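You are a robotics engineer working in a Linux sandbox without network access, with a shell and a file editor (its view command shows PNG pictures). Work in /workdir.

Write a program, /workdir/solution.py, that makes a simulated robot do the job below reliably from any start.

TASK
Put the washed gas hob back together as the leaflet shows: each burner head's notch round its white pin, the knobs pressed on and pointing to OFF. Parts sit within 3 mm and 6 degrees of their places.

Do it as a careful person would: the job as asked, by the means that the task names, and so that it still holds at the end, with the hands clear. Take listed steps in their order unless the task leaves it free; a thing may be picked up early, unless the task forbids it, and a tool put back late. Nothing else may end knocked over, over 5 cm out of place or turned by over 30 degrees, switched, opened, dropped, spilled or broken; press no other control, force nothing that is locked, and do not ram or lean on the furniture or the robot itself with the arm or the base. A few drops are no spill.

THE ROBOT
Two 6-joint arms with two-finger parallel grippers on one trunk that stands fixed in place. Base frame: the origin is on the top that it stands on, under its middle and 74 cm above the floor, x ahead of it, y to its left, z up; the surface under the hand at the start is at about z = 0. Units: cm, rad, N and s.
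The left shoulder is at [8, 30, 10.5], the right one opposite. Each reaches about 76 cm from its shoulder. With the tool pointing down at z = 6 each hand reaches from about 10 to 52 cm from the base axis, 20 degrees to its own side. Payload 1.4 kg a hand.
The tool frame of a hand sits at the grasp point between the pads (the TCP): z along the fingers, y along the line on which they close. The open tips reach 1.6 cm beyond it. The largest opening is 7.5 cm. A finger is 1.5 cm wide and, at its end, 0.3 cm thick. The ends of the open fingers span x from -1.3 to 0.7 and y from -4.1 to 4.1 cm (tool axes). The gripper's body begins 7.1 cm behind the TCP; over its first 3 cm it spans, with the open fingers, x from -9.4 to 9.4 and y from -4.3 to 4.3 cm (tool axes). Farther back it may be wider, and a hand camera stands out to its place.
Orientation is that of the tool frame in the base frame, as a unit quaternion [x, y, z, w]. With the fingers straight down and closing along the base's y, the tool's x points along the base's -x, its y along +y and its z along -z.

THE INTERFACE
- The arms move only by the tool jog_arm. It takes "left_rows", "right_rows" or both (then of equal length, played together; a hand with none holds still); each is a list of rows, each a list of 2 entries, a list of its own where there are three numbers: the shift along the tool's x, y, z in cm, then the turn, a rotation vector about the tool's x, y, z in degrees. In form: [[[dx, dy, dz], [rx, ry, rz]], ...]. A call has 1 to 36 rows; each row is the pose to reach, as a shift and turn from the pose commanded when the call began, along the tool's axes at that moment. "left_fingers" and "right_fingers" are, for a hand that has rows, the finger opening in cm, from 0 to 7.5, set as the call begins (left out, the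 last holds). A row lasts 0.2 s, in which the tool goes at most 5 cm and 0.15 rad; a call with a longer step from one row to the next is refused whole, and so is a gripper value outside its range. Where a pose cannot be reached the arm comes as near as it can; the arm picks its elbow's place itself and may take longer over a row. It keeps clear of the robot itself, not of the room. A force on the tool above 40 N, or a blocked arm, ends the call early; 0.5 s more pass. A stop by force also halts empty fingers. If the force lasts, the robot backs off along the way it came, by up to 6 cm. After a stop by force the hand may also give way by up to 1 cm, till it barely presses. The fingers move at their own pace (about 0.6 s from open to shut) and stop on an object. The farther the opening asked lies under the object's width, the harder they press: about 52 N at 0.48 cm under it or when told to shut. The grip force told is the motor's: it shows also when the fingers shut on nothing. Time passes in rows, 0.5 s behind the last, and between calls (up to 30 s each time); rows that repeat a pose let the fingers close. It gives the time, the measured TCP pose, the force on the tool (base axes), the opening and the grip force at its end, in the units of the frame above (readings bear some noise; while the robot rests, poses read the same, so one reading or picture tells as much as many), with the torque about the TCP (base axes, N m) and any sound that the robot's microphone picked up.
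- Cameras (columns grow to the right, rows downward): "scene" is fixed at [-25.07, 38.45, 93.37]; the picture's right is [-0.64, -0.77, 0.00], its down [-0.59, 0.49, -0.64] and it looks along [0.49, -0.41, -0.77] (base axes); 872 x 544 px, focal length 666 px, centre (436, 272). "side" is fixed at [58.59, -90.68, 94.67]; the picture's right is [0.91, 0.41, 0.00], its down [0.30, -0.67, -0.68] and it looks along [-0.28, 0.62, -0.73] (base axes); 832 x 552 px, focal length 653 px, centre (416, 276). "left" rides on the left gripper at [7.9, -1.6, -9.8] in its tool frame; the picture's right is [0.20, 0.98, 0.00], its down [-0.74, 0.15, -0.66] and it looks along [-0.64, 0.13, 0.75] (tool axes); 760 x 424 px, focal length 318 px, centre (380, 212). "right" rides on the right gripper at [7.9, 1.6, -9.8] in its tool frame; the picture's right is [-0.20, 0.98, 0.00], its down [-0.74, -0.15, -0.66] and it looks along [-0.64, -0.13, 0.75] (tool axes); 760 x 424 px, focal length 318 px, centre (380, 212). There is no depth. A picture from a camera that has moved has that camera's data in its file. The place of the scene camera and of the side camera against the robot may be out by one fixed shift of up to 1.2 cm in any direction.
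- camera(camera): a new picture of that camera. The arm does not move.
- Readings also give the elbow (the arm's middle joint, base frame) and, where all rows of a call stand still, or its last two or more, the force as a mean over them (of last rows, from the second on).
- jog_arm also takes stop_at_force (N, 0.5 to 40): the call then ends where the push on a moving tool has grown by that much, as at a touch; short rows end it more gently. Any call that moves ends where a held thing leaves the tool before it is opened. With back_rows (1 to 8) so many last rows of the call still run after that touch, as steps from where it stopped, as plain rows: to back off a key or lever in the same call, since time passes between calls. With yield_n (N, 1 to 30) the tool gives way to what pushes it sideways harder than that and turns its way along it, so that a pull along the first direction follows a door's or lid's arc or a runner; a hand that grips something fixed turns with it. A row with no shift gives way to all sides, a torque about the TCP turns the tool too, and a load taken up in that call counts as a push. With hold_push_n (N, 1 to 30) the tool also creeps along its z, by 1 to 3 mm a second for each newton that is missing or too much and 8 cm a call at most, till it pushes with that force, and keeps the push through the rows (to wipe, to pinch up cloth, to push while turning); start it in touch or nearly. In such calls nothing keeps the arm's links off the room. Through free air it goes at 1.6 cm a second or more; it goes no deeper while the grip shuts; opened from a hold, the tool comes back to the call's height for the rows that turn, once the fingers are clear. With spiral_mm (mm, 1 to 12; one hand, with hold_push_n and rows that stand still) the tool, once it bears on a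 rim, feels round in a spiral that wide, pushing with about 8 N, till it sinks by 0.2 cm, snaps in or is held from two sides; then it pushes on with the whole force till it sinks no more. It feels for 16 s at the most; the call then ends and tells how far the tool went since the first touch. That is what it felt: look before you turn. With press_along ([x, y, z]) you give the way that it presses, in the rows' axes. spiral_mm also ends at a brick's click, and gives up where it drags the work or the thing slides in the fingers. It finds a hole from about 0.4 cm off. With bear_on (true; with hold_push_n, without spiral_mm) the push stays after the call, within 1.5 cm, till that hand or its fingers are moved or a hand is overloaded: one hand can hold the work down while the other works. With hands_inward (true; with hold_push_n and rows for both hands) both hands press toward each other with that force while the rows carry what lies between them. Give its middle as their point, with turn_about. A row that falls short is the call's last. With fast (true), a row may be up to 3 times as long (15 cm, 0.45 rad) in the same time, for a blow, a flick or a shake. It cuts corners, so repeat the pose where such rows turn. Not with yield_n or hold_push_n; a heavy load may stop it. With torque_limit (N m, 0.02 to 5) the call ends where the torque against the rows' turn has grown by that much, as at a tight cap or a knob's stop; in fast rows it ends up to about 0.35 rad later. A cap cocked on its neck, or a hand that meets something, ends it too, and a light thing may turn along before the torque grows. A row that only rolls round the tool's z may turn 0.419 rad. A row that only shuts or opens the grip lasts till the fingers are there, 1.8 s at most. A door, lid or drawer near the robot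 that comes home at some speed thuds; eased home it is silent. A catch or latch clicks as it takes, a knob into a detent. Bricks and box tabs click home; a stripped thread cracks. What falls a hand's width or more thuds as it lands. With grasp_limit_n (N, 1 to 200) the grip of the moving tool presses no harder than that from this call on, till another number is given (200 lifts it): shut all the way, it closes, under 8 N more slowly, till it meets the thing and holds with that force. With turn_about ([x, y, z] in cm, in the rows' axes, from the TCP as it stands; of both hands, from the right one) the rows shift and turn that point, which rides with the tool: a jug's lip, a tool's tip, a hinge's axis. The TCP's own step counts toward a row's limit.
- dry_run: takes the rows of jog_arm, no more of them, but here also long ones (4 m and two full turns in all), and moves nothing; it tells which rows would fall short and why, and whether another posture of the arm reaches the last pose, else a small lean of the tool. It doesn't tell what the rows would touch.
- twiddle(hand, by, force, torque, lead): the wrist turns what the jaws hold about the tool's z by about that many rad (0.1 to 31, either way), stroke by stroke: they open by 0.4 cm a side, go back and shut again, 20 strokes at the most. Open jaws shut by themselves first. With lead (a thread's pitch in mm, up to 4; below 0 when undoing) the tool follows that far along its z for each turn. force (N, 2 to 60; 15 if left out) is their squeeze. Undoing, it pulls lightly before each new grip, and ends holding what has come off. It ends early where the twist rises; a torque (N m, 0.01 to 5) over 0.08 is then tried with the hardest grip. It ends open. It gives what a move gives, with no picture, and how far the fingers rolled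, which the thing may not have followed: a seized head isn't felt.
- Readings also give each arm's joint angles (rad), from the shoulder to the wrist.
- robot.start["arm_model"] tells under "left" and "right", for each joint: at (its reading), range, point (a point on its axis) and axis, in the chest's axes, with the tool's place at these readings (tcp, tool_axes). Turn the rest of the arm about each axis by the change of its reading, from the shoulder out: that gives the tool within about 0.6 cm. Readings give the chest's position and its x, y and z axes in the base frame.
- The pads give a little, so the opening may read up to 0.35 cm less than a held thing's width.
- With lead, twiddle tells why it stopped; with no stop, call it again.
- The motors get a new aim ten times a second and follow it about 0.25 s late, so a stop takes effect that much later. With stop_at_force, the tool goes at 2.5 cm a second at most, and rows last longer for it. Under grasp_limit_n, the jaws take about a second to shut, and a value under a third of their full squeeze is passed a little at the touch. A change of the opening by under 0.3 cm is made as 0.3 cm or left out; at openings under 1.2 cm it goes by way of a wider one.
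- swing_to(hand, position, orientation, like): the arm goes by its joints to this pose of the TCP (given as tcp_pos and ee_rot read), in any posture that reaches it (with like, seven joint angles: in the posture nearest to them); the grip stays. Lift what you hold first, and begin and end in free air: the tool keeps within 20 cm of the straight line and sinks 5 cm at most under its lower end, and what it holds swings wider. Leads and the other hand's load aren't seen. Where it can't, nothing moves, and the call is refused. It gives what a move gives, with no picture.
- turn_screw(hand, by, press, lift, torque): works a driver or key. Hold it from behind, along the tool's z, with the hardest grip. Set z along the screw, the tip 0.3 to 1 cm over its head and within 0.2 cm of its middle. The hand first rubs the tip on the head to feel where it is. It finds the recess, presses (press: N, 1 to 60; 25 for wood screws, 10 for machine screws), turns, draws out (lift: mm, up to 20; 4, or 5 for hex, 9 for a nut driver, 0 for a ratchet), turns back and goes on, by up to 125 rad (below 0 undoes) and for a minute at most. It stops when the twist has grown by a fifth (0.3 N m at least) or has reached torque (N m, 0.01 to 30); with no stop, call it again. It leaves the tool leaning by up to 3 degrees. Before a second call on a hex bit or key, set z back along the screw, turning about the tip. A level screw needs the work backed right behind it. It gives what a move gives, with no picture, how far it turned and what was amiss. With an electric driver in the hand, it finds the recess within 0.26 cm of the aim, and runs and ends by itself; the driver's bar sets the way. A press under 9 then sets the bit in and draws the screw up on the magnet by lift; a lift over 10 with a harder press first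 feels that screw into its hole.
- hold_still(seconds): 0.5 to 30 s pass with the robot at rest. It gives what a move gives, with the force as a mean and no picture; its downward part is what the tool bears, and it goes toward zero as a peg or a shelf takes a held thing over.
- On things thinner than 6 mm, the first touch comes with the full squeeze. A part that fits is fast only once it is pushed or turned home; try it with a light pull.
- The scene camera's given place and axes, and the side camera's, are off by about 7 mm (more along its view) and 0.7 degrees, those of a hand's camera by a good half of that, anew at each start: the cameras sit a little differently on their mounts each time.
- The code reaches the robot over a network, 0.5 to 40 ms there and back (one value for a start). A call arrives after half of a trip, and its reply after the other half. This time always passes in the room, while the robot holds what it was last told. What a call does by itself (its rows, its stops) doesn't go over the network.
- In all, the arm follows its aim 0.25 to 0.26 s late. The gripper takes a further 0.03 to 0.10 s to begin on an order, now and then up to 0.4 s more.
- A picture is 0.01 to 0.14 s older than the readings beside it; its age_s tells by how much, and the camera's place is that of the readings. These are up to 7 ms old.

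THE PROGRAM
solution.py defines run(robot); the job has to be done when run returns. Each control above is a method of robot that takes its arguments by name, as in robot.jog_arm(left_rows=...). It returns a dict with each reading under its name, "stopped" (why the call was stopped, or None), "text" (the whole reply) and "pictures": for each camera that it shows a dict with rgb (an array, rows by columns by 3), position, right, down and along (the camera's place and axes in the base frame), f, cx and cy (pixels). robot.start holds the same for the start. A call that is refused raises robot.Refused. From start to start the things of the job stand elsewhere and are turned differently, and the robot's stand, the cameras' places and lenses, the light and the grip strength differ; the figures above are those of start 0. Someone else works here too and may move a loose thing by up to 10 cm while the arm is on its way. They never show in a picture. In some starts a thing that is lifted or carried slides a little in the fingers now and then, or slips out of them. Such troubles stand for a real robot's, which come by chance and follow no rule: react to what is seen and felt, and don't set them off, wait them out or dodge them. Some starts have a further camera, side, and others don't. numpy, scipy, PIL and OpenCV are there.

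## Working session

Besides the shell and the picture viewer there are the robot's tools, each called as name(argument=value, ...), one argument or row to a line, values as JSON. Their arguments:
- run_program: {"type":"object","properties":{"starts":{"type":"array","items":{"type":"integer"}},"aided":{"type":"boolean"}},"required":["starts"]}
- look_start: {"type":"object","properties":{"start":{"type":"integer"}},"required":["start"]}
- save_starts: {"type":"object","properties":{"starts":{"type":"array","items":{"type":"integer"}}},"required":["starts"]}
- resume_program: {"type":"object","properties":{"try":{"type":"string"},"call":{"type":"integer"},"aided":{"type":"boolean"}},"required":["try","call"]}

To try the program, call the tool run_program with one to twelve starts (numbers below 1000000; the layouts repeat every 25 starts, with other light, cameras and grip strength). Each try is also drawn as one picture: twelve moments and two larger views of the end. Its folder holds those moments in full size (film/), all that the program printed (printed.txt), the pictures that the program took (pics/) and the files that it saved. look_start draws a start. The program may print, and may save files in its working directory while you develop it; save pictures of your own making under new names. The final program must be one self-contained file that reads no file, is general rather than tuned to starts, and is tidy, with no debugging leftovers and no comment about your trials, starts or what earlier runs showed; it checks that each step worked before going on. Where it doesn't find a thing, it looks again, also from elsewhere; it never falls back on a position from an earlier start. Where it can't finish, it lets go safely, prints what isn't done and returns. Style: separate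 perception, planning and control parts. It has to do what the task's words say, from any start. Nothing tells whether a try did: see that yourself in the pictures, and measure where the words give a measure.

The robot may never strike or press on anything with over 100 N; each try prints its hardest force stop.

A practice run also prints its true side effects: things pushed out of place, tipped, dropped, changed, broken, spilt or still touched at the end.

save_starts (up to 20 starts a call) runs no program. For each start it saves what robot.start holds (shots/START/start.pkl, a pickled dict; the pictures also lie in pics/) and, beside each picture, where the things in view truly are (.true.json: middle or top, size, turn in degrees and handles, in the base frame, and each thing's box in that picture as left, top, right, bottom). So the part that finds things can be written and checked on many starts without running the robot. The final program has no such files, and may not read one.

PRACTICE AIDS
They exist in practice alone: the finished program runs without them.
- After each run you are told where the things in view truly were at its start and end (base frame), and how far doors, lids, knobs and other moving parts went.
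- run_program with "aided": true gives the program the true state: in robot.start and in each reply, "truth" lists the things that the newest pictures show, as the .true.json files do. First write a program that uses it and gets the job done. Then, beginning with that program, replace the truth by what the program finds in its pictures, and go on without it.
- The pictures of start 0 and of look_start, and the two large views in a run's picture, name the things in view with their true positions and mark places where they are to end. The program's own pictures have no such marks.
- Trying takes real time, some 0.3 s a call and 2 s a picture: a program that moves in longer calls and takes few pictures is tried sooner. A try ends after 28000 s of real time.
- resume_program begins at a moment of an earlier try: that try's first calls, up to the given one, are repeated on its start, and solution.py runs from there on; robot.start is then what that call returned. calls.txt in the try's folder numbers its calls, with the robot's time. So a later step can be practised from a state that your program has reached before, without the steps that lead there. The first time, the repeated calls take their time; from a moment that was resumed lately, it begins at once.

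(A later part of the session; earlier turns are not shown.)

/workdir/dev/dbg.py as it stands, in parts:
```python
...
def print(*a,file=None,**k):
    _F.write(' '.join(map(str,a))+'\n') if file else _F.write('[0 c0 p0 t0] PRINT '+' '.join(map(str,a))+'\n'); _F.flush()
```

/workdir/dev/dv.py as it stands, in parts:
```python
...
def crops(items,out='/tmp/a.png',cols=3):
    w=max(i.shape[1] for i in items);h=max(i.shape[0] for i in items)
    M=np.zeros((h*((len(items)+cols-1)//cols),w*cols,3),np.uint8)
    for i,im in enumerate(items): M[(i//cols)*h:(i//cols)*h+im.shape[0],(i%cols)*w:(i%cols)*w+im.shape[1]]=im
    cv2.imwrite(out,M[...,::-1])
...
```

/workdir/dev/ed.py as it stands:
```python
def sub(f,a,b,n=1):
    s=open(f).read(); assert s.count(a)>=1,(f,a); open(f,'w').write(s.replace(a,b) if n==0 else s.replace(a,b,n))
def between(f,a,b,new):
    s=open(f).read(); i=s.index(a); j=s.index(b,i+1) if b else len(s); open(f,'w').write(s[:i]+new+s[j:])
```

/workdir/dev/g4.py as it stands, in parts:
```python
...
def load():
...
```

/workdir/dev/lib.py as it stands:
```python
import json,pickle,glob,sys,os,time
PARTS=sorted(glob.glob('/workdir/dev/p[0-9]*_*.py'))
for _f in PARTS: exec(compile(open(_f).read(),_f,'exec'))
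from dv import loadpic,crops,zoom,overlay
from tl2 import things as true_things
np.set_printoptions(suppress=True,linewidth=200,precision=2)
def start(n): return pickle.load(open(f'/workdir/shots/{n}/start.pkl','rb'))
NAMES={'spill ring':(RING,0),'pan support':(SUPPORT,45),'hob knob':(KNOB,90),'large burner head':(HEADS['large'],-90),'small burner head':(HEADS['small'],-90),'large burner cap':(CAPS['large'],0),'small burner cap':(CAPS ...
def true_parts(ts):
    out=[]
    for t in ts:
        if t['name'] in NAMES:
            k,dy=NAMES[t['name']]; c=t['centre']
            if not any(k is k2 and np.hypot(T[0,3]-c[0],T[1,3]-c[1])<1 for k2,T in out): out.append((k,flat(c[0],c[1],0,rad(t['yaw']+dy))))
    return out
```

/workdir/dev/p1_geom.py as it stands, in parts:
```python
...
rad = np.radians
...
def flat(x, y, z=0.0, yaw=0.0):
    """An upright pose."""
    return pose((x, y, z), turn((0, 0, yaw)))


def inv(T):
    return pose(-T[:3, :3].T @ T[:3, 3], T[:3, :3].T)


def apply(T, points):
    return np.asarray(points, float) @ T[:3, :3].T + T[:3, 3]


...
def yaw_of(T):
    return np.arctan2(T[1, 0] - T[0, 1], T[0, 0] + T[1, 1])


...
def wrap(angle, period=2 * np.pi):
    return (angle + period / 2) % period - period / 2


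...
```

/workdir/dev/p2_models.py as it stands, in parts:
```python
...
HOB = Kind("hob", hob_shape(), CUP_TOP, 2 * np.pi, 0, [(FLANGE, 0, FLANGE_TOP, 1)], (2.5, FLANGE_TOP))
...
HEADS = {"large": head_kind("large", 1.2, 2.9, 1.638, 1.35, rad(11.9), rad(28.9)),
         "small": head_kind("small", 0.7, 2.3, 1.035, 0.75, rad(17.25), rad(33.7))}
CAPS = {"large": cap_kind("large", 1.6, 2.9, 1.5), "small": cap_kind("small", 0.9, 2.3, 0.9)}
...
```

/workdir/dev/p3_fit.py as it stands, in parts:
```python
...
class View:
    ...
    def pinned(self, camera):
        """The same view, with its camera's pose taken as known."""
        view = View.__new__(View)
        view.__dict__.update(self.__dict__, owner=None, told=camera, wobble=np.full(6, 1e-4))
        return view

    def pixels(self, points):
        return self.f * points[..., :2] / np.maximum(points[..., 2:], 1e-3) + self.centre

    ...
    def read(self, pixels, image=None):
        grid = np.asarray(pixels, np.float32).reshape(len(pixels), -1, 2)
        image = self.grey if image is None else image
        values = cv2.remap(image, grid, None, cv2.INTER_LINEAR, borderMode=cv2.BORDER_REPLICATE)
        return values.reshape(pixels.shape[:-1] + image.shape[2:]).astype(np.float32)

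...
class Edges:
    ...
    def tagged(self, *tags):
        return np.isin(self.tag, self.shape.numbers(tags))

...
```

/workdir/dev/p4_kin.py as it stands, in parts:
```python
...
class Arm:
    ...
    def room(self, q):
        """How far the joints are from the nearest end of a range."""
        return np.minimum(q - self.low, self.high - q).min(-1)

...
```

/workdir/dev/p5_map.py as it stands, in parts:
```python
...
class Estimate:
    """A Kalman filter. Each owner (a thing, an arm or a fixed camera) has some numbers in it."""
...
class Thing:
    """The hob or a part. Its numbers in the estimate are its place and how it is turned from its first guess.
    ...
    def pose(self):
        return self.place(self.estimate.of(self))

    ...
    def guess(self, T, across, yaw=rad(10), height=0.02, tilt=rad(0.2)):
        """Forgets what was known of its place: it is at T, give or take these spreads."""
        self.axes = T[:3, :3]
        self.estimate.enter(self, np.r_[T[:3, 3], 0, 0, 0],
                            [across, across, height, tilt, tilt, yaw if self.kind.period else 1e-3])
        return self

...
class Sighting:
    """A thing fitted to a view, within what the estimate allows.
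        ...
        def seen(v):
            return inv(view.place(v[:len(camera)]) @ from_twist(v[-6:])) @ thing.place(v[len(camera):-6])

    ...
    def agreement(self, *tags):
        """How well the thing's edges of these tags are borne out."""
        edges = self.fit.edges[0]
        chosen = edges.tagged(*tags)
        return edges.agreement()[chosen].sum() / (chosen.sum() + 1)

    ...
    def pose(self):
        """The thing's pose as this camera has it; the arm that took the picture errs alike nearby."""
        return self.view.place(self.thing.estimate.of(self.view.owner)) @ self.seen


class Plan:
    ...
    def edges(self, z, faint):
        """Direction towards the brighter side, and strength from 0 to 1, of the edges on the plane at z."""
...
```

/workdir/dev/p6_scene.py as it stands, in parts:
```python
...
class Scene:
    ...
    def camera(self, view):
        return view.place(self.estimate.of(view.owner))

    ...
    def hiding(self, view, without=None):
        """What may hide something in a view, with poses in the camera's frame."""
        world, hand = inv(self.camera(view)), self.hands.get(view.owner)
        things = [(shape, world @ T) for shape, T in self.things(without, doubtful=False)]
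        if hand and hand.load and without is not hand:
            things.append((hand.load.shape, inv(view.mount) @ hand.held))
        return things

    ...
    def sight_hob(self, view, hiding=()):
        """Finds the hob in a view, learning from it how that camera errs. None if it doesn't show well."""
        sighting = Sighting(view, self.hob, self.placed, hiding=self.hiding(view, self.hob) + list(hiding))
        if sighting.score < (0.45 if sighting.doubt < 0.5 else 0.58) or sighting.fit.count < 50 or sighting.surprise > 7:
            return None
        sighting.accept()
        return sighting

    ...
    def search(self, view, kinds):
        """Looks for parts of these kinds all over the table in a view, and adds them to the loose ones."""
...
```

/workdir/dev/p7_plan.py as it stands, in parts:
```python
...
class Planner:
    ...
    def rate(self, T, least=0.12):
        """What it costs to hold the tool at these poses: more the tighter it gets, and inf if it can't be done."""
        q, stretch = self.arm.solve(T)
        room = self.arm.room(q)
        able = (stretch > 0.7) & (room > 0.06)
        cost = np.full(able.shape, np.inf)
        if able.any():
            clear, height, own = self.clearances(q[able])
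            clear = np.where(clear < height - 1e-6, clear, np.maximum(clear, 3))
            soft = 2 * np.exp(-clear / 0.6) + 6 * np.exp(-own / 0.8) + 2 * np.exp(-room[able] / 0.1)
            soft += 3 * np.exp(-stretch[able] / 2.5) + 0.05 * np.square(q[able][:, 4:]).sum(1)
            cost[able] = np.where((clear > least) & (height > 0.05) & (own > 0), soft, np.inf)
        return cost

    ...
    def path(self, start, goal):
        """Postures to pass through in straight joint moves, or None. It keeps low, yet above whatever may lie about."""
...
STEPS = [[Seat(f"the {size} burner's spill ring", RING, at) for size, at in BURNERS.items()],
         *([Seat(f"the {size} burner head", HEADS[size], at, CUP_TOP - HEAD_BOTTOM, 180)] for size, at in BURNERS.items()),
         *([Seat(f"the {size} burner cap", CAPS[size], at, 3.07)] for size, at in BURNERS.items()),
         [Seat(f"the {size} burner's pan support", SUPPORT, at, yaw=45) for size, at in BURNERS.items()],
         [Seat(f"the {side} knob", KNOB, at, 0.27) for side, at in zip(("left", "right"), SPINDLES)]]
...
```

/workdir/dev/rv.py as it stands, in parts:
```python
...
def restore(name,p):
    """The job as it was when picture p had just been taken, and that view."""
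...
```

View /tmp/a.png

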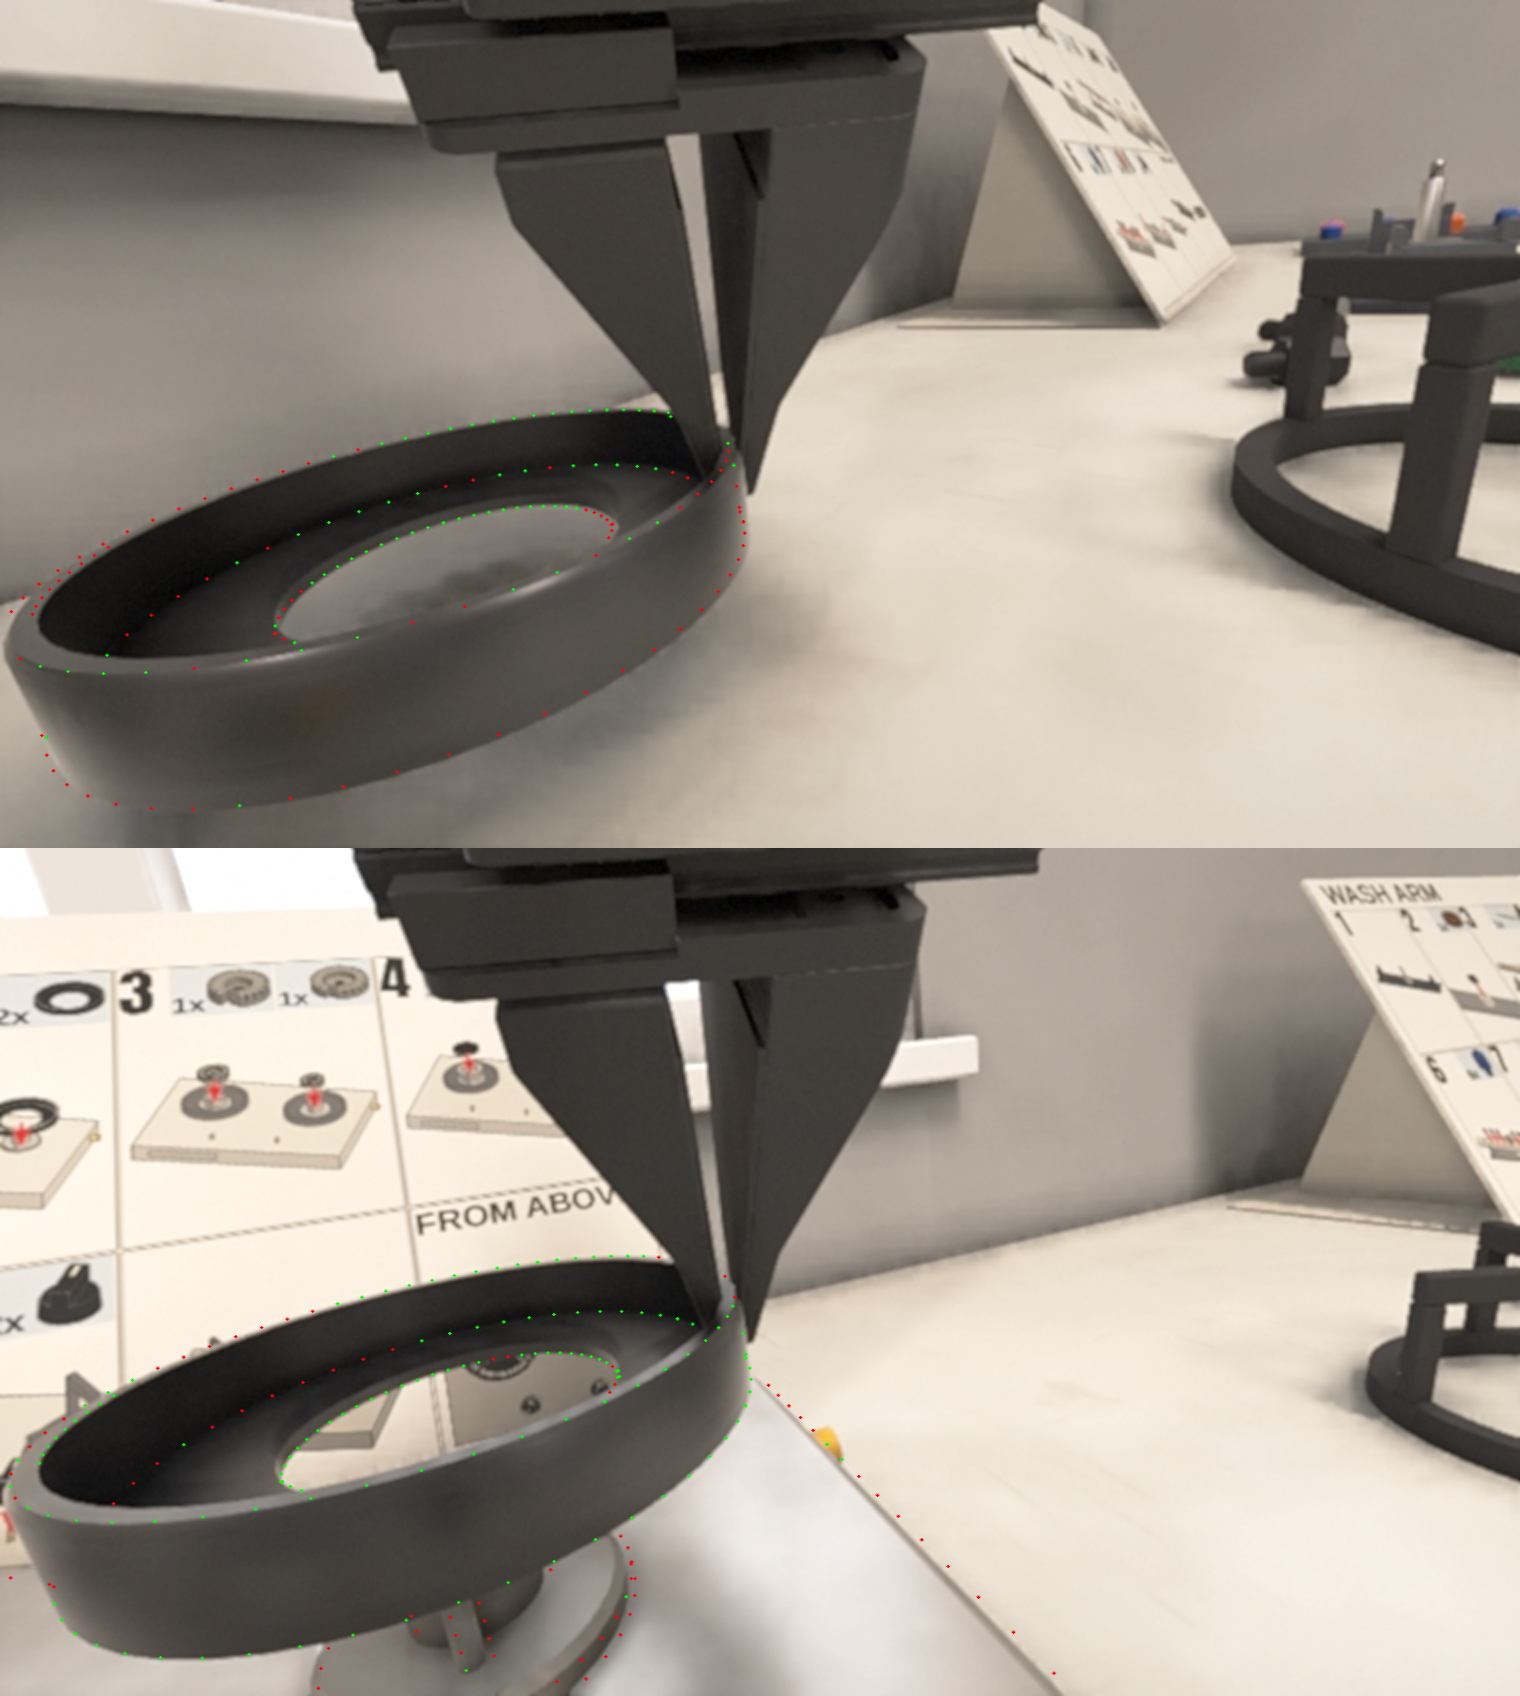

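```bash
cd /workdir/dev; grep -B14 "c83 p25" ../runs/023_start26/trace.txt | head -24 | cut -c1-150; cat > s33.py <<'E'
from rv import *
j,v=restore('023_start26',26); sc=j.scene
s=Sighting(v,sc.hob,sc.placed,hiding=sc.hiding(v,sc.hob)); print(s.score,s.doubt,s.fit.count,s.surprise,[(t,round(s.agreement(t),2),s.fit.edges[0].tagged(t).sum()) for t in HOB.shape.tags])
E
./py s33.py
```

```text
[213 c61 p19 t94] engage left [ 0.28  0.77  0.23  0.98 -1.09 -1.52] [ 1.18  0.03 -0.21 -0.   -0.02]
[221 c64 p20 t97]     hob None
[222 c64 p20 t97] comb left kkn(18,-18)0.81 kkn(63,-42)0.57 kkn(23,-29)0.77 sri(58,-51)0.83 sri(42,8)0.81 lca(11,-55)0.79 sca(27,18)0.70 psu(39,-68)0.
[222 c64 p20 t97] engage left [ 0.28  0.77  0.23  0.98 -1.09 -1.52] [ 1.18  0.03 -0.21 -0.   -0.02]
[233 c68 p21 t104]     hob None
[233 c68 p21 t104] comb left kkn(18,-18)0.81 kkn(63,-42)0.57 kkn(23,-29)0.77 sri(58,-51)0.83 sri(42,8)0.81 lca(11,-55)0.79 sca(27,18)0.70 psu(39,-68)0
[233 c68 p21 t104] hob (38.89 -21.27 5.00 | -0.1 0.0 -0.1)
[233 c68 p21 t104] === serve the large burner's spill ring rss 264 cpu 23
[235 c70 p21 t107] engage right [ 0.64  0.44  0.17 -2.31 -3.72  2.57] [-0.29  0.18 -0.14  0.   -0.01]
[238 c73 p22 t110]   watch spill ring sc 0.82 n 213 sur 0.5 dbt 3.07 (57.11 -51.41 0.01 | -0.1 -0.2 -0.0) in tool (-3.96 -0.21 11.09 |
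[238 c73 p22 t110] pick right cost 4.1 lean 35 at [-0.38 -5.78  1.97] open 2.2
[238 c73 p22 t110] engage right [ 0.64  0.47  0.17 -2.28 -3.72  2.57] [-0.3   0.19 -0.14  0.   -0.01]
[241 c76 p23 t112]   watch spill ring sc 0.83 n 145 sur 1.5 dbt 0.21 (56.93 -51.57 0.01 | -0.1 -0.1 -0.1) in tool (3.60 5.33 5.89 | -4
[248 c79 p24 t120]   watch spill ring sc 0.79 n 165 sur 0.8 dbt 0.16 (56.97 -51.48 0.05 | -0.2 -0.1 -0.0) in tool (0.82 5.84 1.85 | -4
[252 c83 p25 t123]     measure sc 0.75 n 159 sur 0.9 dbt 0.15 (-0.05 -0.13 0.02 | -0.2 -0.1 -0.0)
[252 c83 p25 t123]   held vs plan (-0.06 -0.12 -0.03 | -0.5 -0.0 -0.2) width 0.32
[252 c83 p25 t123] insert the small burner's spill ring
0.8442846360494044 0.1885747863646904 45 1.0406920351393858 [('rounded', np.float64(0.88), np.int64(15)), ('flange', np.float64(0.9), np.int64(19)), ('cup', np.float64(0.49), np.int64(3)), ('pin', np.float64(0.72), np.int64(8)), ('spindle', np.float64(0.0), np.int64(0)), ('dot', np.float64(0.0), np.int64(0))]
```

```bash
cd /workdir/dev; cat > /tmp/e.py <<'E'
from ed import *
sub('p6_scene.py','''        if sighting.score < (0.45 if sighting.doubt < 0.5 else 0.58) or sighting.fit.count < 50 or sighting.surprise > 7:
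''','''        least, count = (0.45, 25) if sighting.doubt < 0.5 else (0.58, 36)
        if sighting.score < max(least, count / (sighting.fit.count + 1)) or sighting.surprise > 7:
''')
sub('p7_plan.py','''            soft = 2 * np.exp(-clear / 0.6) + 6 * np.exp(-own / 0.8) + 2 * np.exp(-room[able] / 0.1)
''','''            soft = 2 * np.exp(-clear / 0.6) + 3 * np.exp(-np.maximum(clear, 0) / 0.2)
            soft += 6 * np.exp(-own / 0.8) + 2 * np.exp(-room[able] / 0.1)
''')
E
./py /tmp/e.py; W=150 ./tr 023_start24 . 1 1000 | grep -A14 "serve the large burner cap" | head -24; W=150 ./tr 023_start41 . 1 1000 | grep -B7 -A5 "can't reach" | head -20; ./py s24.py 023 . 2>&1 | tail -32 | cut -c1-150
```

```text
[497 c195 p59 t326] === serve the large burner cap rss 356 cpu 76
[500 c198 p60 t330]   watch large burner cap sc 0.95 n 86 sur 0.6 dbt 3.04 (19.75 -61.33 0.03 | -0.2 0.0 0.0) in tool (0.47 0.04 9.39 | -1
[501 c198 p60 t330] pick right cost 1.0 lean 20 at [-0.04  0.    2.04] open 7.5
[504 c201 p61 t332]   watch large burner cap sc 0.92 n 44 sur 0.2 dbt 3.04 (22.03 -57.18 0.01 | -0.1 0.0 0.2) in tool (4.88 3.52 4.99 | -9
[504 c201 p61 t332] MISHAP in pick the large burner cap has moved
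[0 c0 p0 t0] PRINT Trying again: the large burner cap has moved.
[504 c201 p61 t332] RECOVER right None w 7.46 at [ 19.7  -61.06   6.39]
[504 c201 p61 t332] === serve the large burner cap rss 356 cpu 77
[504 c201 p61 t332] pick right cost 1.0 lean 20 at [-0.04  0.    2.04] open 7.5
[506 c204 p62 t334]   watch large burner cap sc 0.93 n 52 sur 0.4 dbt 3.04 (24.29 -53.18 0.02 | -0.2 0.0 0.3) in tool (4.06 4.19 4.71 | -8
[506 c204 p62 t334] MISHAP in pick the large burner cap has moved
[0 c0 p0 t0] PRINT Trying again: the large burner cap has moved.
[506 c204 p62 t334] RECOVER right None w 7.46 at [ 21.77 -57.18   5.83]
[506 c204 p62 t334] === serve the large burner cap rss 356 cpu 78
[507 c204 p62 t334] pick right cost 1.0 lean 20 at [-0.04  0.    2.04] open 7.5
[509 c207 p63 t337]   watch large burner cap sc 0.94 n 86 sur 0.4 dbt 0.18 (24.25 -53.21 -0.01 | -0.1 0.0 0.3) in tool (2.20 0.28 5.51 | -6
[513 c210 p64 t343]   watch large burner cap sc 0.94 n 86 sur 1.0 dbt 0.15 (24.20 -53.30 -0.03 | -0.1 0.0 0.2) in tool (0.51 -0.05 1.93 | -
[518 c214 p65 t347]   held vs plan (0.18 -0.02 0.02 | -0.1 -0.3 -0.1) width 5.67
[518 c214 p65 t347] insert the large burner cap
[524 c217 p66 t352]   gauge (-0.35 -0.39 2.62 | 0.1 0.0 -0.2) lag [-0.11 -0.38  0.24] w 5.67
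[531 c220 p67 t357]   gauge (0.06 0.13 1.25 | -0.0 -0.3 -0.2) lag [-0.04  0.11  0.1 ] w 5.67
[531 c220 p67 t357]   bear down 5
[547 c224 p68 t368]   gauge (-0.04 0.02 0.06 | -0.1 0.1 -0.0) lag [-0.03 -0.04  0.1 ] w 5.67
[563 c229 p69 t376]   inspect (0.01 0.01 -0.00 | 0.2 -0.1 0.0)
[581 c238 p67 t407]   watch small burner cap sc 0.80 n 83 sur 0.5 dbt 0.19 (2.71 -9.62 -0.07 | 0.1 -0.1 0.0) in tool (-1.23 0.15 5.90 | 1
[585 c241 p68 t414]   watch small burner cap sc 0.90 n 83 sur 0.8 dbt 0.16 (2.64 -9.60 -0.03 | 0.1 -0.0 0.0) in tool (-0.27 0.05 1.84 | 1
[589 c245 p69 t418]   held vs plan (-0.06 -0.02 0.09 | 0.0 -0.2 -0.0) width 4.42
[589 c245 p69 t418] insert the small burner cap
[603 c248 p70 t423]   gauge (-0.21 -0.39 2.63 | 0.3 -3.4 1.0) lag [-0.26  0.04  0.29] w 4.42
[617 c251 p71 t432]   gauge (1.21 0.45 1.77 | -1.4 25.4 -0.2) lag [ 0.1  -0.11 -0.01] w 4.42
[630 c254 p72 t442]   gauge (-1.04 -0.01 1.29 | 3.3 -0.9 -0.2) lag [ 0.16 -0.03  0.66] w 4.42
[630 c254 p72 t442] MISHAP in insert the right arm can't reach there
[0 c0 p0 t0] PRINT Trying again: the right arm can't reach there.
[630 c254 p72 t442] RECOVER right small burner cap w 4.42 at [ 44.56 -12.15  10.82]
[630 c254 p72 t442] put down 181 [[ 32. -45.]]
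[637 c257 p73 t448]   bear down 1
[649 c264 p73 t466] === serve the small burner cap rss 244 cpu 100
[652 c267 p74 t468]   watch small burner cap sc 0.88 n 86 sur 0.7 dbt 3.04 (26.28 -39.27 -0.11 | 0.1 0.1 -40.0) in tool (1.36 0.01 9.06 | 28
023_start43 small meas [ 0.13 -0.04] true [ 0.24 -0.01] 0.24
023_start43 large meas [ 0.02 -0.05] true [ 0.13 -0.01] 0.13
023_start43 large meas [-0.02  0.06] true [0.03 0.09] 0.09
023_start43 small meas [ 0.04 -0.01] true [ 0.24 -0.01] 0.25
023_start43 large meas [0.07 0.08] true [0.13 0.08] 0.15
023_start43 small meas [0.07 0.04] true [0.25 0.08] 0.26
023_start43 large meas [0.06 0.03] true [0.13 0.09] 0.15
023_start43 small meas [0.04 0.04] true [0.15 0.09] 0.17
023_start43 right meas [0.01 0.01] true [0.15 0.08] 0.16
023_start44 small meas [-0.03 -0.11] true [ 0.05 -0.08] 0.09
023_start44 large meas [-0.02 -0.05] true [ 0.01 -0.08] 0.08
023_start44 large meas [ 0.02 -0.01] true [0.01 0.02] 0.03
023_start44 small meas [0.01 0.09] true [0.16 0.02] 0.16
023_start44 large meas [-0.03 -0.04] true [ 0.02 -0.08] 0.08
023_start44 small meas [ 0.07 -0.05] true [ 0.16 -0.08] 0.18
023_start44 large meas [ 0.02 -0.06] true [ 0.12 -0.08] 0.14
023_start44 small meas [0.04 0.01] true [ 0.26 -0.08] 0.27
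023_start44 right meas [0.03 0.01] true [ 0.15 -0.  ] 0.15
023_start45 small meas [-0.02  0.02] true [0.05 0.05] 0.07
023_start45 large meas [-0.09 -0.  ] true [0.04 0.05] 0.06
023_start45 large meas [0.01 0.02] true [0.04 0.05] 0.07
023_start45 small meas [ 0.03 -0.  ] true [0.06 0.05] 0.08
023_start45 large meas [-0.01  0.05] true [0.04 0.06] 0.07
023_start45 small meas [ 0.11 -0.06] true [0.16 0.06] 0.17
023_start45 small meas [0.01 0.06] true [0.16 0.15] 0.22
023_start45 large meas [-0.  -0.1] true [ 0.24 -0.05] 0.25
023_start45 right meas [ 0.   -0.01] true [0.16 0.04] 0.16
ring 16 meas [-0.02 -0.02] [0.05 0.06] true [ 0.05 -0.01] [0.07 0.08] err [-0.06 -0.01] [0.05 0.04]
head 16 meas [0.01 0.01] [0.04 0.04] true [0.07 0.02] [0.06 0.06] err [-0.06 -0.01] [0.06 0.06]
cap 16 meas [ 0.03 -0.01] [0.06 0.04] true [ 0.07 -0.01] [0.08 0.07] err [-0.04 -0.  ] [0.05 0.07]
support 12 meas [ 0.02 -0.01] [0.04 0.06] true [ 0.16 -0.01] [0.05 0.09] err [-0.14 -0.  ] [0.05 0.06]
knob 6 meas [0.01 0.  ] [0.01 0.01] true [0.13 0.03] [0.02 0.03] err [-0.12 -0.03] [0.02 0.03]
```

```bash
cd /workdir/dev; cat s24.py | head -30; cat > s34.py <<'E'
from rv import *
import re
# head yaw (truth) at the pictures after it was confirmed
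for d in sorted(sum((glob.glob(f'/workdir/runs/{b}_*') for b in sys.argv[1].split(',')),[])):
    log,sn=pickle.load(open(d+'/log.pkl','rb')); L=open(d+'/trace.txt').read()
    hy=np.degrees(yaw_of(sn[-1]['hob'])); hy=round(hy/45)*45; out=[]
    for size in ('large','small'):
        m=re.search(r'p(\d+) t\d+\] CONFIRMED the %s burner head .* (\S+)\)'%size,L)
        if not m: continue
        ys=[]
        for s in sn[int(m[1]):]:
            for t in s['truth'] or []:
                if t['name']==size+' burner head':
                    y=round(wrap(t['yaw']+90-hy,360))
                    if not ys or ys[-1][1]!=y: ys.append((s['pic'],y))
        out.append('%s meas %s true %s'%(size[0],m[2],' '.join('%d@%d'%(y,p) for p,y in ys)))
    print(os.path.basename(d),' | '.join(out))
E
./py s34.py 017,018,019,020,023
```

```text
from lib import *
import re
# per confirmed part: measured offset and true offset, both in the hob's frame
H=pickle.load(open('hobs.pkl','rb')); rows={}
for d in sorted(sum((glob.glob(f'/workdir/runs/{b}_*') for b in sys.argv[1].split(',')),[])):
    try: log,sn=pickle.load(open(d+'/log.pkl','rb'))
    except Exception: continue
    n=int(d.split('start')[1])%25; P=H[n][0]; last=None
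    hob=[t for s in sn for t in (s['truth'] or []) if t['name'].endswith('hob')]
    for l in open(d+'/trace.txt'):
        m=re.match(r'\[\d+ c\d+ p(\d+).*?\]\s+inspect \((\S+) (\S+) (\S+)',l)
        if m: last=int(m[1]),np.array(m.groups()[1:],float)
        if 'CONFIRMED' in l:
            name=l.split('CONFIRMED ')[1].split(' (')[0]; seat=[s for st in STEPS for s in st if s.name==name][0]; p=last[0]
            if p>=len(sn) or not sn[p-1]['truth']: continue
            T=sn[p]['placed'][-1][1]; place=like(seat.kind.period,seat.pose,T) if seat.kind.period else flat(*seat.pose[:3,3],yaw_of(T))
            meas=place[:3,:3]@last[1]
            c=[np.array(t['centre']) for t in sn[p-1]['truth'] if t['name'] in NAMES and NAMES[t['name']][0] is seat.kind]
            at=min(c,key=lambda e:norm(e[:2]-(P@seat.pose)[:2,3])); true=apply(inv(P),at)[:2]-seat.pose[:2,3]
            rows.setdefault(seat.kind.family,[]).append((*meas[:2],*true))
            if re.search(sys.argv[2],name): print(d[-11:],name[4:9],'meas',meas[:2],'true',true,'%.2f'%norm(true))
for f,r in rows.items():
    r=np.array(r); print(f,len(r),'meas',r[:,:2].mean(0),r[:,:2].std(0),'true',r[:,2:].mean(0),r[:,2:].std(0),'err',(r[:,:2]-r[:,2:]).mean(0),(r[:,:2]-r[:,2:]).std(0))
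017_start0 l meas 0.2 true 0@43 | s meas -0.0 true 0@52 1@68 2@69
017_start1 
017_start10 l meas -0.6 true -1@39 | s meas -0.2 true 0@48
017_start11 l meas 0.2 true 0@50 | s meas -0.1 true 0@58
017_start2 l meas -0.1 true 0@41 2@57 | s meas -0.1 true 0@50
017_start3 l meas -0.4 true 0@63 3@91 | s meas 1.3 true 1@81 2@139 5@166
017_start4 l meas -0.3 true 0@37 1@62 | s meas -0.1 true 0@45
017_start5 l meas -0.3 true 0@68 | s meas 0.3 true 0@76
017_start6 
017_start7 l meas -0.7 true 0@55 | s meas -0.3 true 0@65 -1@80 -2@81
017_start8 l meas -0.1 true 0@38 1@54 | s meas 0.1 true 0@47
017_start9 l meas 0.4 true 1@143 | s meas 0.4 true 1@153Traceback (most recent call last):
  File "/workdir/dev/s34.py", line 5, in <module>
    log,sn=pickle.load(open(d+'/log.pkl','rb')); L=open(d+'/trace.txt').read()
                       ~~~~^^^^^^^^^^^^^^^^^^^
FileNotFoundError: [Errno 2] No such file or directory: '/workdir/runs/018_start0/log.pkl'
```

```bash
cd /workdir/dev; sed -i "s|^    log,sn=pickle.load(open(d+'/log.pkl','rb')); L|    if not os.path.exists(d+'/log.pkl'): continue\n&|" s34.py; ./py s34.py 018,019,020,023; W=130 ./tr 017_start3 'serve|MISHAP|CONF' | tail -22
```

```text
019_start14 l meas 0.4 true 1@44 -1@60 | s meas 0.3 true 0@54
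019_start15 l meas 0.4 true 0@41 | s meas -0.1 true 0@49
019_start17 l meas 0.1 true 0@43 -1@57 | s meas -0.1 true 0@51 6@74
019_start18 l meas -0.1 true 0@38 2@54 | s meas -0.0 true 0@46 2@66
019_start21 l meas -0.2 true 0@39 1@54 | s meas 0.2 true 0@48 1@62
019_start23 l meas -0.4 true 0@40 1@56 | s meas -0.2 true 0@48 -1@64 -2@65
020_start12 l meas 0.1 true 0@47 -1@62 | s meas 0.1 true 0@56
020_start13 l meas -0.1 true 0@47 | s meas 0.1 true 0@55
020_start16 l meas 0.1 true 0@49 -1@73 -2@74 | s meas -0.6 true -1@66 0@83 1@84
020_start17 l meas -0.0 true 0@41 1@56 0@57 | s meas -0.3 true 0@50
020_start18 l meas -0.2 true 0@36 1@50 | s meas 0.1 true 0@44 1@58
020_start19 l meas -0.0 true 0@45
020_start20 l meas 0.5 true 0@45 2@61 | s meas -0.5 true -1@53 0@71
020_start22 l meas -0.2 true 0@44 -1@62 | s meas -0.3 true 0@52 -1@70
023_start24 l meas 0.0 true 0@59 | s meas -0.3 true 0@60 1@76 0@77
023_start26 l meas -0.4 true 0@65 -2@80 | s meas -0.3 true 0@73 1@90 -1@91
023_start30 l meas 0.4 true 0@36 1@50 | s meas -0.1 true 0@44
023_start41 l meas 0.0 true 0@45 | s meas -0.1 true 0@58 4@72 6@73
023_start42 l meas -0.2 true 0@39 1@54 | s meas -0.3 true 0@48
023_start43 l meas -0.0 true 0@42 2@58 | s meas -0.2 true 0@51
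023_start44 l meas -0.2 true 0@35 1@49 | s meas -0.1 true 0@43 -3@57
023_start45 l meas -0.2 true 0@42 | s meas -0.2 true 0@50 -1@72 -2@73
[954 c460 p147 t904] === serve the small burner cap
[973 c478 p154 t930] MISHAP in gauge the hob doesn't show well
[989 c487 p155 t953] === serve the small burner cap
[1040 c516 p166 t1009] CONFIRMED the small burner cap (0.01 0.10 -0.01 | -0.9 0.3 0.0)
[1040 c516 p166 t1009] === serve the large burner's pan support
[1107 c545 p176 t1074] CONFIRMED the large burner's pan support (0.02 -0.04 -0.01 | 0.0 -0.3 0.4)
[1107 c545 p176 t1074] === serve the small burner's pan support
[1139 c566 p183 t1114] MISHAP in gauge the hob doesn't show well
[1167 c574 p184 t1143] === serve the small burner's pan support
[1241 c607 p196 t1213] MISHAP in confirm the small burner's pan support doesn't sit right
[1241 c607 p196 t1213] === serve the small burner's pan support
[1276 c628 p204 t1255] MISHAP in gauge the hob doesn't show well
[1284 c628 p204 t1255] MISHAP in put_down the pan support can't be put there as it is held
[1293 c628 p204 t1255] MISHAP in put_down the pan support can't be put there as it is held
[1302 c628 p204 t1255] MISHAP in put_down the pan support can't be put there as it is held
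[1310 c628 p204 t1255] MISHAP in put_down the pan support can't be put there as it is held
[1319 c628 p204 t1255] MISHAP in put_down the pan support can't be put there as it is held
[1327 c628 p204 t1255] MISHAP in put_down the pan support can't be put there as it is held
[1336 c628 p204 t1255] MISHAP in put_down the pan support can't be put there as it is held
[1344 c628 p204 t1255] MISHAP in put_down the pan support can't be put there as it is held
[1353 c628 p204 t1255] MISHAP in put_down the pan support can't be put there as it is held
[1362 c628 p204 t1255] MISHAP in put_down the pan support can't be put there as it is held
```

```bash
cd /workdir/dev; W=130 ./tr 019_start17 . 1 1000 | grep -A22 "serve the small burner cap" | head -34; cat > s35.py <<'E'
from rv import *
import re
# the head's turn measured in the cap's inspection picture, against the truth
ims=[]
for d in sorted(sum((glob.glob(f'/workdir/runs/{b}_*') for b in sys.argv[1].split(',')),[])):
    if not os.path.exists(d+'/log.pkl'): continue
    L=open(d+'/trace.txt').read(); name=os.path.basename(d)
    for size in ('large','small'):
        m=re.search(r'p(\d+) t\d+\] CONFIRMED the %s burner cap'%size,L)
        if not m: continue
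        p=int(m[1]); j,v=restore(name,p); sc=j.scene; hy=round(np.degrees(yaw_of(sc.hob.pose))/45)*45
        tr=[round(wrap(t['yaw']+90-hy,360)) for t in j.truth or [] if t['name']==size+' burner head']
        cap=[s for st in STEPS for s in st if s.kind is CAPS[size]][0]; head=[s for st in STEPS for s in st if s.kind is HEADS[size]][0]
        sc.placed=[e for e in sc.placed if e[0] is not head.kind.shape]+[(cap.kind.shape,cap.pose)]
        hob=sc.sight_hob(v,[(head.kind.shape,inv(sc.camera(v))@sc.hob.pose@head.pose)])
        if hob is None: print(name,size,'no hob'); continue
        out=[]
        for y in (0,-6,6):
            t=Thing(Estimate(),head.kind).guess(flat(0,0,0,rad(y)),0.1,rad(3),0.05,rad(1)); e=hob.seen@head.pose
            s=Sighting(v.pinned(inv(e)),t,around=[(sh,inv(e@t.pose)@T) for sh,T in sc.hiding(v)],start=t.pose)
            out.append('%.1f sc %.2f slot %.2f n %d'%(np.degrees(yaw_of(inv(e)@s.seen)),s.score,s.agreement('slot'),s.fit.edges[0].tagged('slot').sum()))
        print(name,size,p,tr,' | '.join(out),flush=True)
        c=v.pixels(apply(e,(0,0,2))[None])[0].astype(int); im=np.pad(v.rgb,((70,70),(70,70),(0,0)))[c[1]:c[1]+140,c[0]:c[0]+140][::-1,::-1]; ims.append(cv2.resize(im,(280,280),interpolation=cv2.INTER_CUBIC))
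crops(ims[:18],cols=6)
E
./py s35.py 019,023
```

```text
[1503 c189 p58 t373] === serve the small burner cap
[1910 c192 p59 t378]   watch small burner cap sc 0.68 n 89 sur 3.3 (22.40 83.90 0.34 | 0.6 -0.1 0.0) in tool (0.45 1.11 9.95 | 99
[1910 c192 p59 t378] pick left cost 3.4 lean 35 at [-0.38  0.    2.04] open 6.6
[1928 c195 p60 t439]   watch small burner cap sc 0.66 n 88 sur 4.7 (22.36 83.72 0.44 | 0.8 -0.2 0.0) in tool (3.36 0.21 5.43 | 86
[1934 c198 p61 t447]     hob None
[1936 c198 p61 t447] comb left she(38,111)0.59 psu(57,3)0.68 psu(41,90)0.73 kkn(23,35)0.74 kkn(19,43)0.76 sca*(34,84)0.69
[1936 c198 p61 t447] MISHAP in watch the small burner cap isn't where it was
[0 c0 p0 t0] PRINT Trying again: the small burner cap isn't where it was.
[1936 c198 p61 t447] RECOVER left None w 6.6 at [22.28 83.39  2.5 ]
[1939 c199 p61 t452] === serve the small burner cap
[1939 c199 p61 t452] MISHAP in locate what looked like a small burner cap is out of reach
[0 c0 p0 t0] PRINT Trying again: what looked like a small burner cap is out of reach.
[1939 c199 p61 t452] RECOVER left None w 6.6 at [22.32 83.25  5.37]
[1939 c199 p61 t452] === serve the small burner cap
[1943 c202 p62 t455]     hob None
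[1946 c202 p62 t455] comb left she(38,111)0.59 psu(57,3)0.68 psu(41,90)0.73 kkn(23,35)0.74 kkn(19,43)0.76 sca(22,84)0.73
[1950 c205 p63 t461]   watch small burner cap sc 0.72 n 88 sur 3.2 (22.26 83.77 0.33 | 0.7 -0.2 -0.0) in tool (1.12 0.13 9.60 | 10
[1950 c205 p63 t461] pick left cost 6.2 lean 30 at [-0.27  0.    2.05] open 6.6
[1953 c208 p64 t463]   watch small burner cap sc 0.58 n 88 sur 3.1 (22.30 83.70 0.29 | 0.6 -0.3 -0.1) in tool (2.43 0.12 5.65 | 89
[1959 c211 p65 t470]     hob None
[1961 c211 p65 t470] comb left she(38,111)0.59 psu(57,3)0.68 psu(41,90)0.73 kkn(23,35)0.74 kkn(19,43)0.76 sca*(35,84)0.58
[1961 c211 p65 t470] MISHAP in watch the small burner cap isn't where it was
[0 c0 p0 t0] PRINT Trying again: the small burner cap isn't where it was.
[1961 c211 p65 t470] RECOVER left None w 6.6 at [22.3  83.36  2.34]
[1963 c212 p65 t475] === serve the small burner cap
[1968 c215 p66 t478]     hob None
[1971 c215 p66 t478] comb left she(38,111)0.59 psu(57,3)0.68 psu(41,90)0.73 kkn(23,35)0.74 kkn(19,43)0.76 sca*(35,84)0.58 sca(22,8
[1976 c218 p67 t484]   watch small burner cap sc 0.80 n 82 sur 0.0 (22.24 83.54 0.45 | 1.4 1.0 0.1) in tool (-0.31 1.11 12.92 | 
[1976 c218 p67 t484] pick left cost 6.8 lean 30 at [0.39 0.   1.98] open 6.6
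[1982 c221 p68 t489]   watch small burner cap sc 0.82 n 58 sur 1.2 (22.22 83.31 0.49 | 0.9 1.1 0.1) in tool (-3.00 0.21 5.52 | 1
[1986 c224 p69 t496]   watch small burner cap sc 0.77 n 56 sur 1.0 (22.28 83.34 0.57 | 1.0 1.0 0.1) in tool (-0.74 -0.04 1.84 | 
[1991 c227 p70 t500]   held vs plan (0.08 0.01 -0.04 | 0.1 1.2 0.1) width 4.47
[1991 c227 p70 t500] insert the small burner cap
[1998 c230 p71 t506]   gauge (-0.02 -0.17 2.46 | 0.6 0.8 0.7) lag [ 0.17 -0.04 -0.16] w 4.47
019_start14 large 61 [-1] -0.4 sc 0.71 slot 0.56 n 14 | -7.2 sc 0.61 slot 0.29 n 11 | 7.5 sc 0.67 slot 0.37 n 12
019_start14 small 69 [0] -0.6 sc 0.85 slot 0.70 n 10 | -7.8 sc 0.65 slot 0.23 n 10 | -0.2 sc 0.84 slot 0.69 n 10
019_start15 large 57 [0] 0.5 sc 0.77 slot 0.75 n 14 | -5.2 sc 0.56 slot 0.13 n 14 | 0.7 sc 0.81 slot 0.87 n 12
019_start15 small 65 [0] -0.0 sc 0.83 slot 0.78 n 12 | -0.4 sc 0.82 slot 0.78 n 13 | 7.1 sc 0.68 slot 0.30 n 12
019_start17 large 58 [-1] -0.9 sc 0.75 slot 0.76 n 12 | -5.5 sc 0.58 slot 0.10 n 12 | 2.8 sc 0.57 slot 0.19 n 12
019_start17 small 75 [6] 0.0 sc 0.00 slot 0.00 n 0 | -6.0 sc 0.00 slot 0.00 n 1 | 6.0 sc 0.12 slot 0.23 n 1
019_start18 large 55 [2] 2.2 sc 0.79 slot 0.80 n 12 | -5.7 sc 0.54 slot 0.05 n 10 | 2.3 sc 0.80 slot 0.80 n 12
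019_start18 small 67 [2] 1.7 sc 0.82 slot 0.77 n 10 | -4.8 sc 0.64 slot 0.26 n 11 | 8.7 sc 0.64 slot 0.29 n 11
019_start21 large 55 [1] 0.9 sc 0.70 slot 0.60 n 16 | -4.6 sc 0.52 slot 0.10 n 17 | 5.7 sc 0.53 slot 0.15 n 17
019_start21 small 63 [1] 0.9 sc 0.80 slot 0.81 n 14 | -6.7 sc 0.65 slot 0.20 n 12 | 1.3 sc 0.85 slot 0.79 n 14
019_start23 large 57 [1] 0.3 sc 0.72 slot 0.58 n 4 | -6.1 sc 0.49 slot 0.14 n 4 | 5.7 sc 0.56 slot 0.20 n 4
019_start23 small 65 [-2] -1.6 sc 0.78 slot 0.60 n 14 | -2.4 sc 0.77 slot 0.58 n 14 | 6.7 sc 0.62 slot 0.14 n 14
023_start24 large 69 [0] 0.5 sc 0.82 slot 0.77 n 12 | -6.2 sc 0.55 slot 0.01 n 11 | 0.8 sc 0.81 slot 0.77 n 12
023_start24 small 77 [0] -0.2 sc 0.84 slot 0.73 n 10 | -0.6 sc 0.85 slot 0.76 n 10 | 0.3 sc 0.80 slot 0.65 n 11
023_start26 large 81 [-2] -0.8 sc 0.72 slot 0.59 n 11 | -1.0 sc 0.72 slot 0.60 n 11 | 5.8 sc 0.51 slot 0.03 n 10
023_start26 small 91 [-1] -1.1 sc 0.77 slot 0.64 n 13 | -1.3 sc 0.77 slot 0.63 n 13 | 5.5 sc 0.56 slot 0.09 n 12
023_start30 large 52 [1] 1.5 sc 0.80 slot 0.73 n 12 | -6.5 sc 0.64 slot 0.18 n 11 | 1.9 sc 0.80 slot 0.73 n 12
023_start30 small 60 [0] -0.1 sc 0.87 slot 0.80 n 11 | -6.9 sc 0.63 slot 0.15 n 11 | 0.1 sc 0.87 slot 0.80 n 11
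023_start41 large 65 [0] 0.3 sc 0.74 slot 0.74 n 12 | 0.0 sc 0.74 slot 0.74 n 12 | 5.8 sc 0.60 slot 0.18 n 12
023_start41 small 86 [6] 5.5 sc 0.75 slot 0.72 n 12 | -10.5 sc 0.70 slot 0.64 n 12 | 5.8 sc 0.75 slot 0.73 n 12
023_start42 large 56 [1] 1.2 sc 0.82 slot 0.81 n 12 | -5.6 sc 0.63 slot 0.28 n 10 | 1.5 sc 0.82 slot 0.80 n 12
023_start42 small 66 [0] -0.4 sc 0.87 slot 0.78 n 12 | -6.7 sc 0.62 slot 0.22 n 13 | 0.0 sc 0.85 slot 0.74 n 12
023_start43 large 59 [2] 2.2 sc 0.70 slot 0.85 n 8 | -5.3 sc 0.42 slot 0.09 n 10 | 2.4 sc 0.69 slot 0.84 n 8
023_start43 small 73 [0] -0.8 sc 0.79 slot 0.79 n 8 | -1.2 sc 0.78 slot 0.77 n 8 | -0.3 sc 0.73 slot 0.72 n 9
023_start44 large 50 [1] 1.3 sc 0.71 slot 0.79 n 12 | -5.6 sc 0.56 slot 0.10 n 12 | 1.6 sc 0.70 slot 0.78 n 12
023_start44 small 58 [-3] -3.7 sc 0.80 slot 0.76 n 12 | -3.9 sc 0.81 slot 0.77 n 12 | 9.5 sc 0.64 slot 0.33 n 12
023_start45 large 63 [0] -0.3 sc 0.83 slot 0.78 n 12 | -0.4 sc 0.83 slot 0.78 n 12 | 5.0 sc 0.59 slot 0.11 n 13
023_start45 small 73 [-2] -1.8 sc 0.84 slot 0.74 n 13 | -2.0 sc 0.84 slot 0.74 n 13 | 7.1 sc 0.61 slot 0.19 n 14
```

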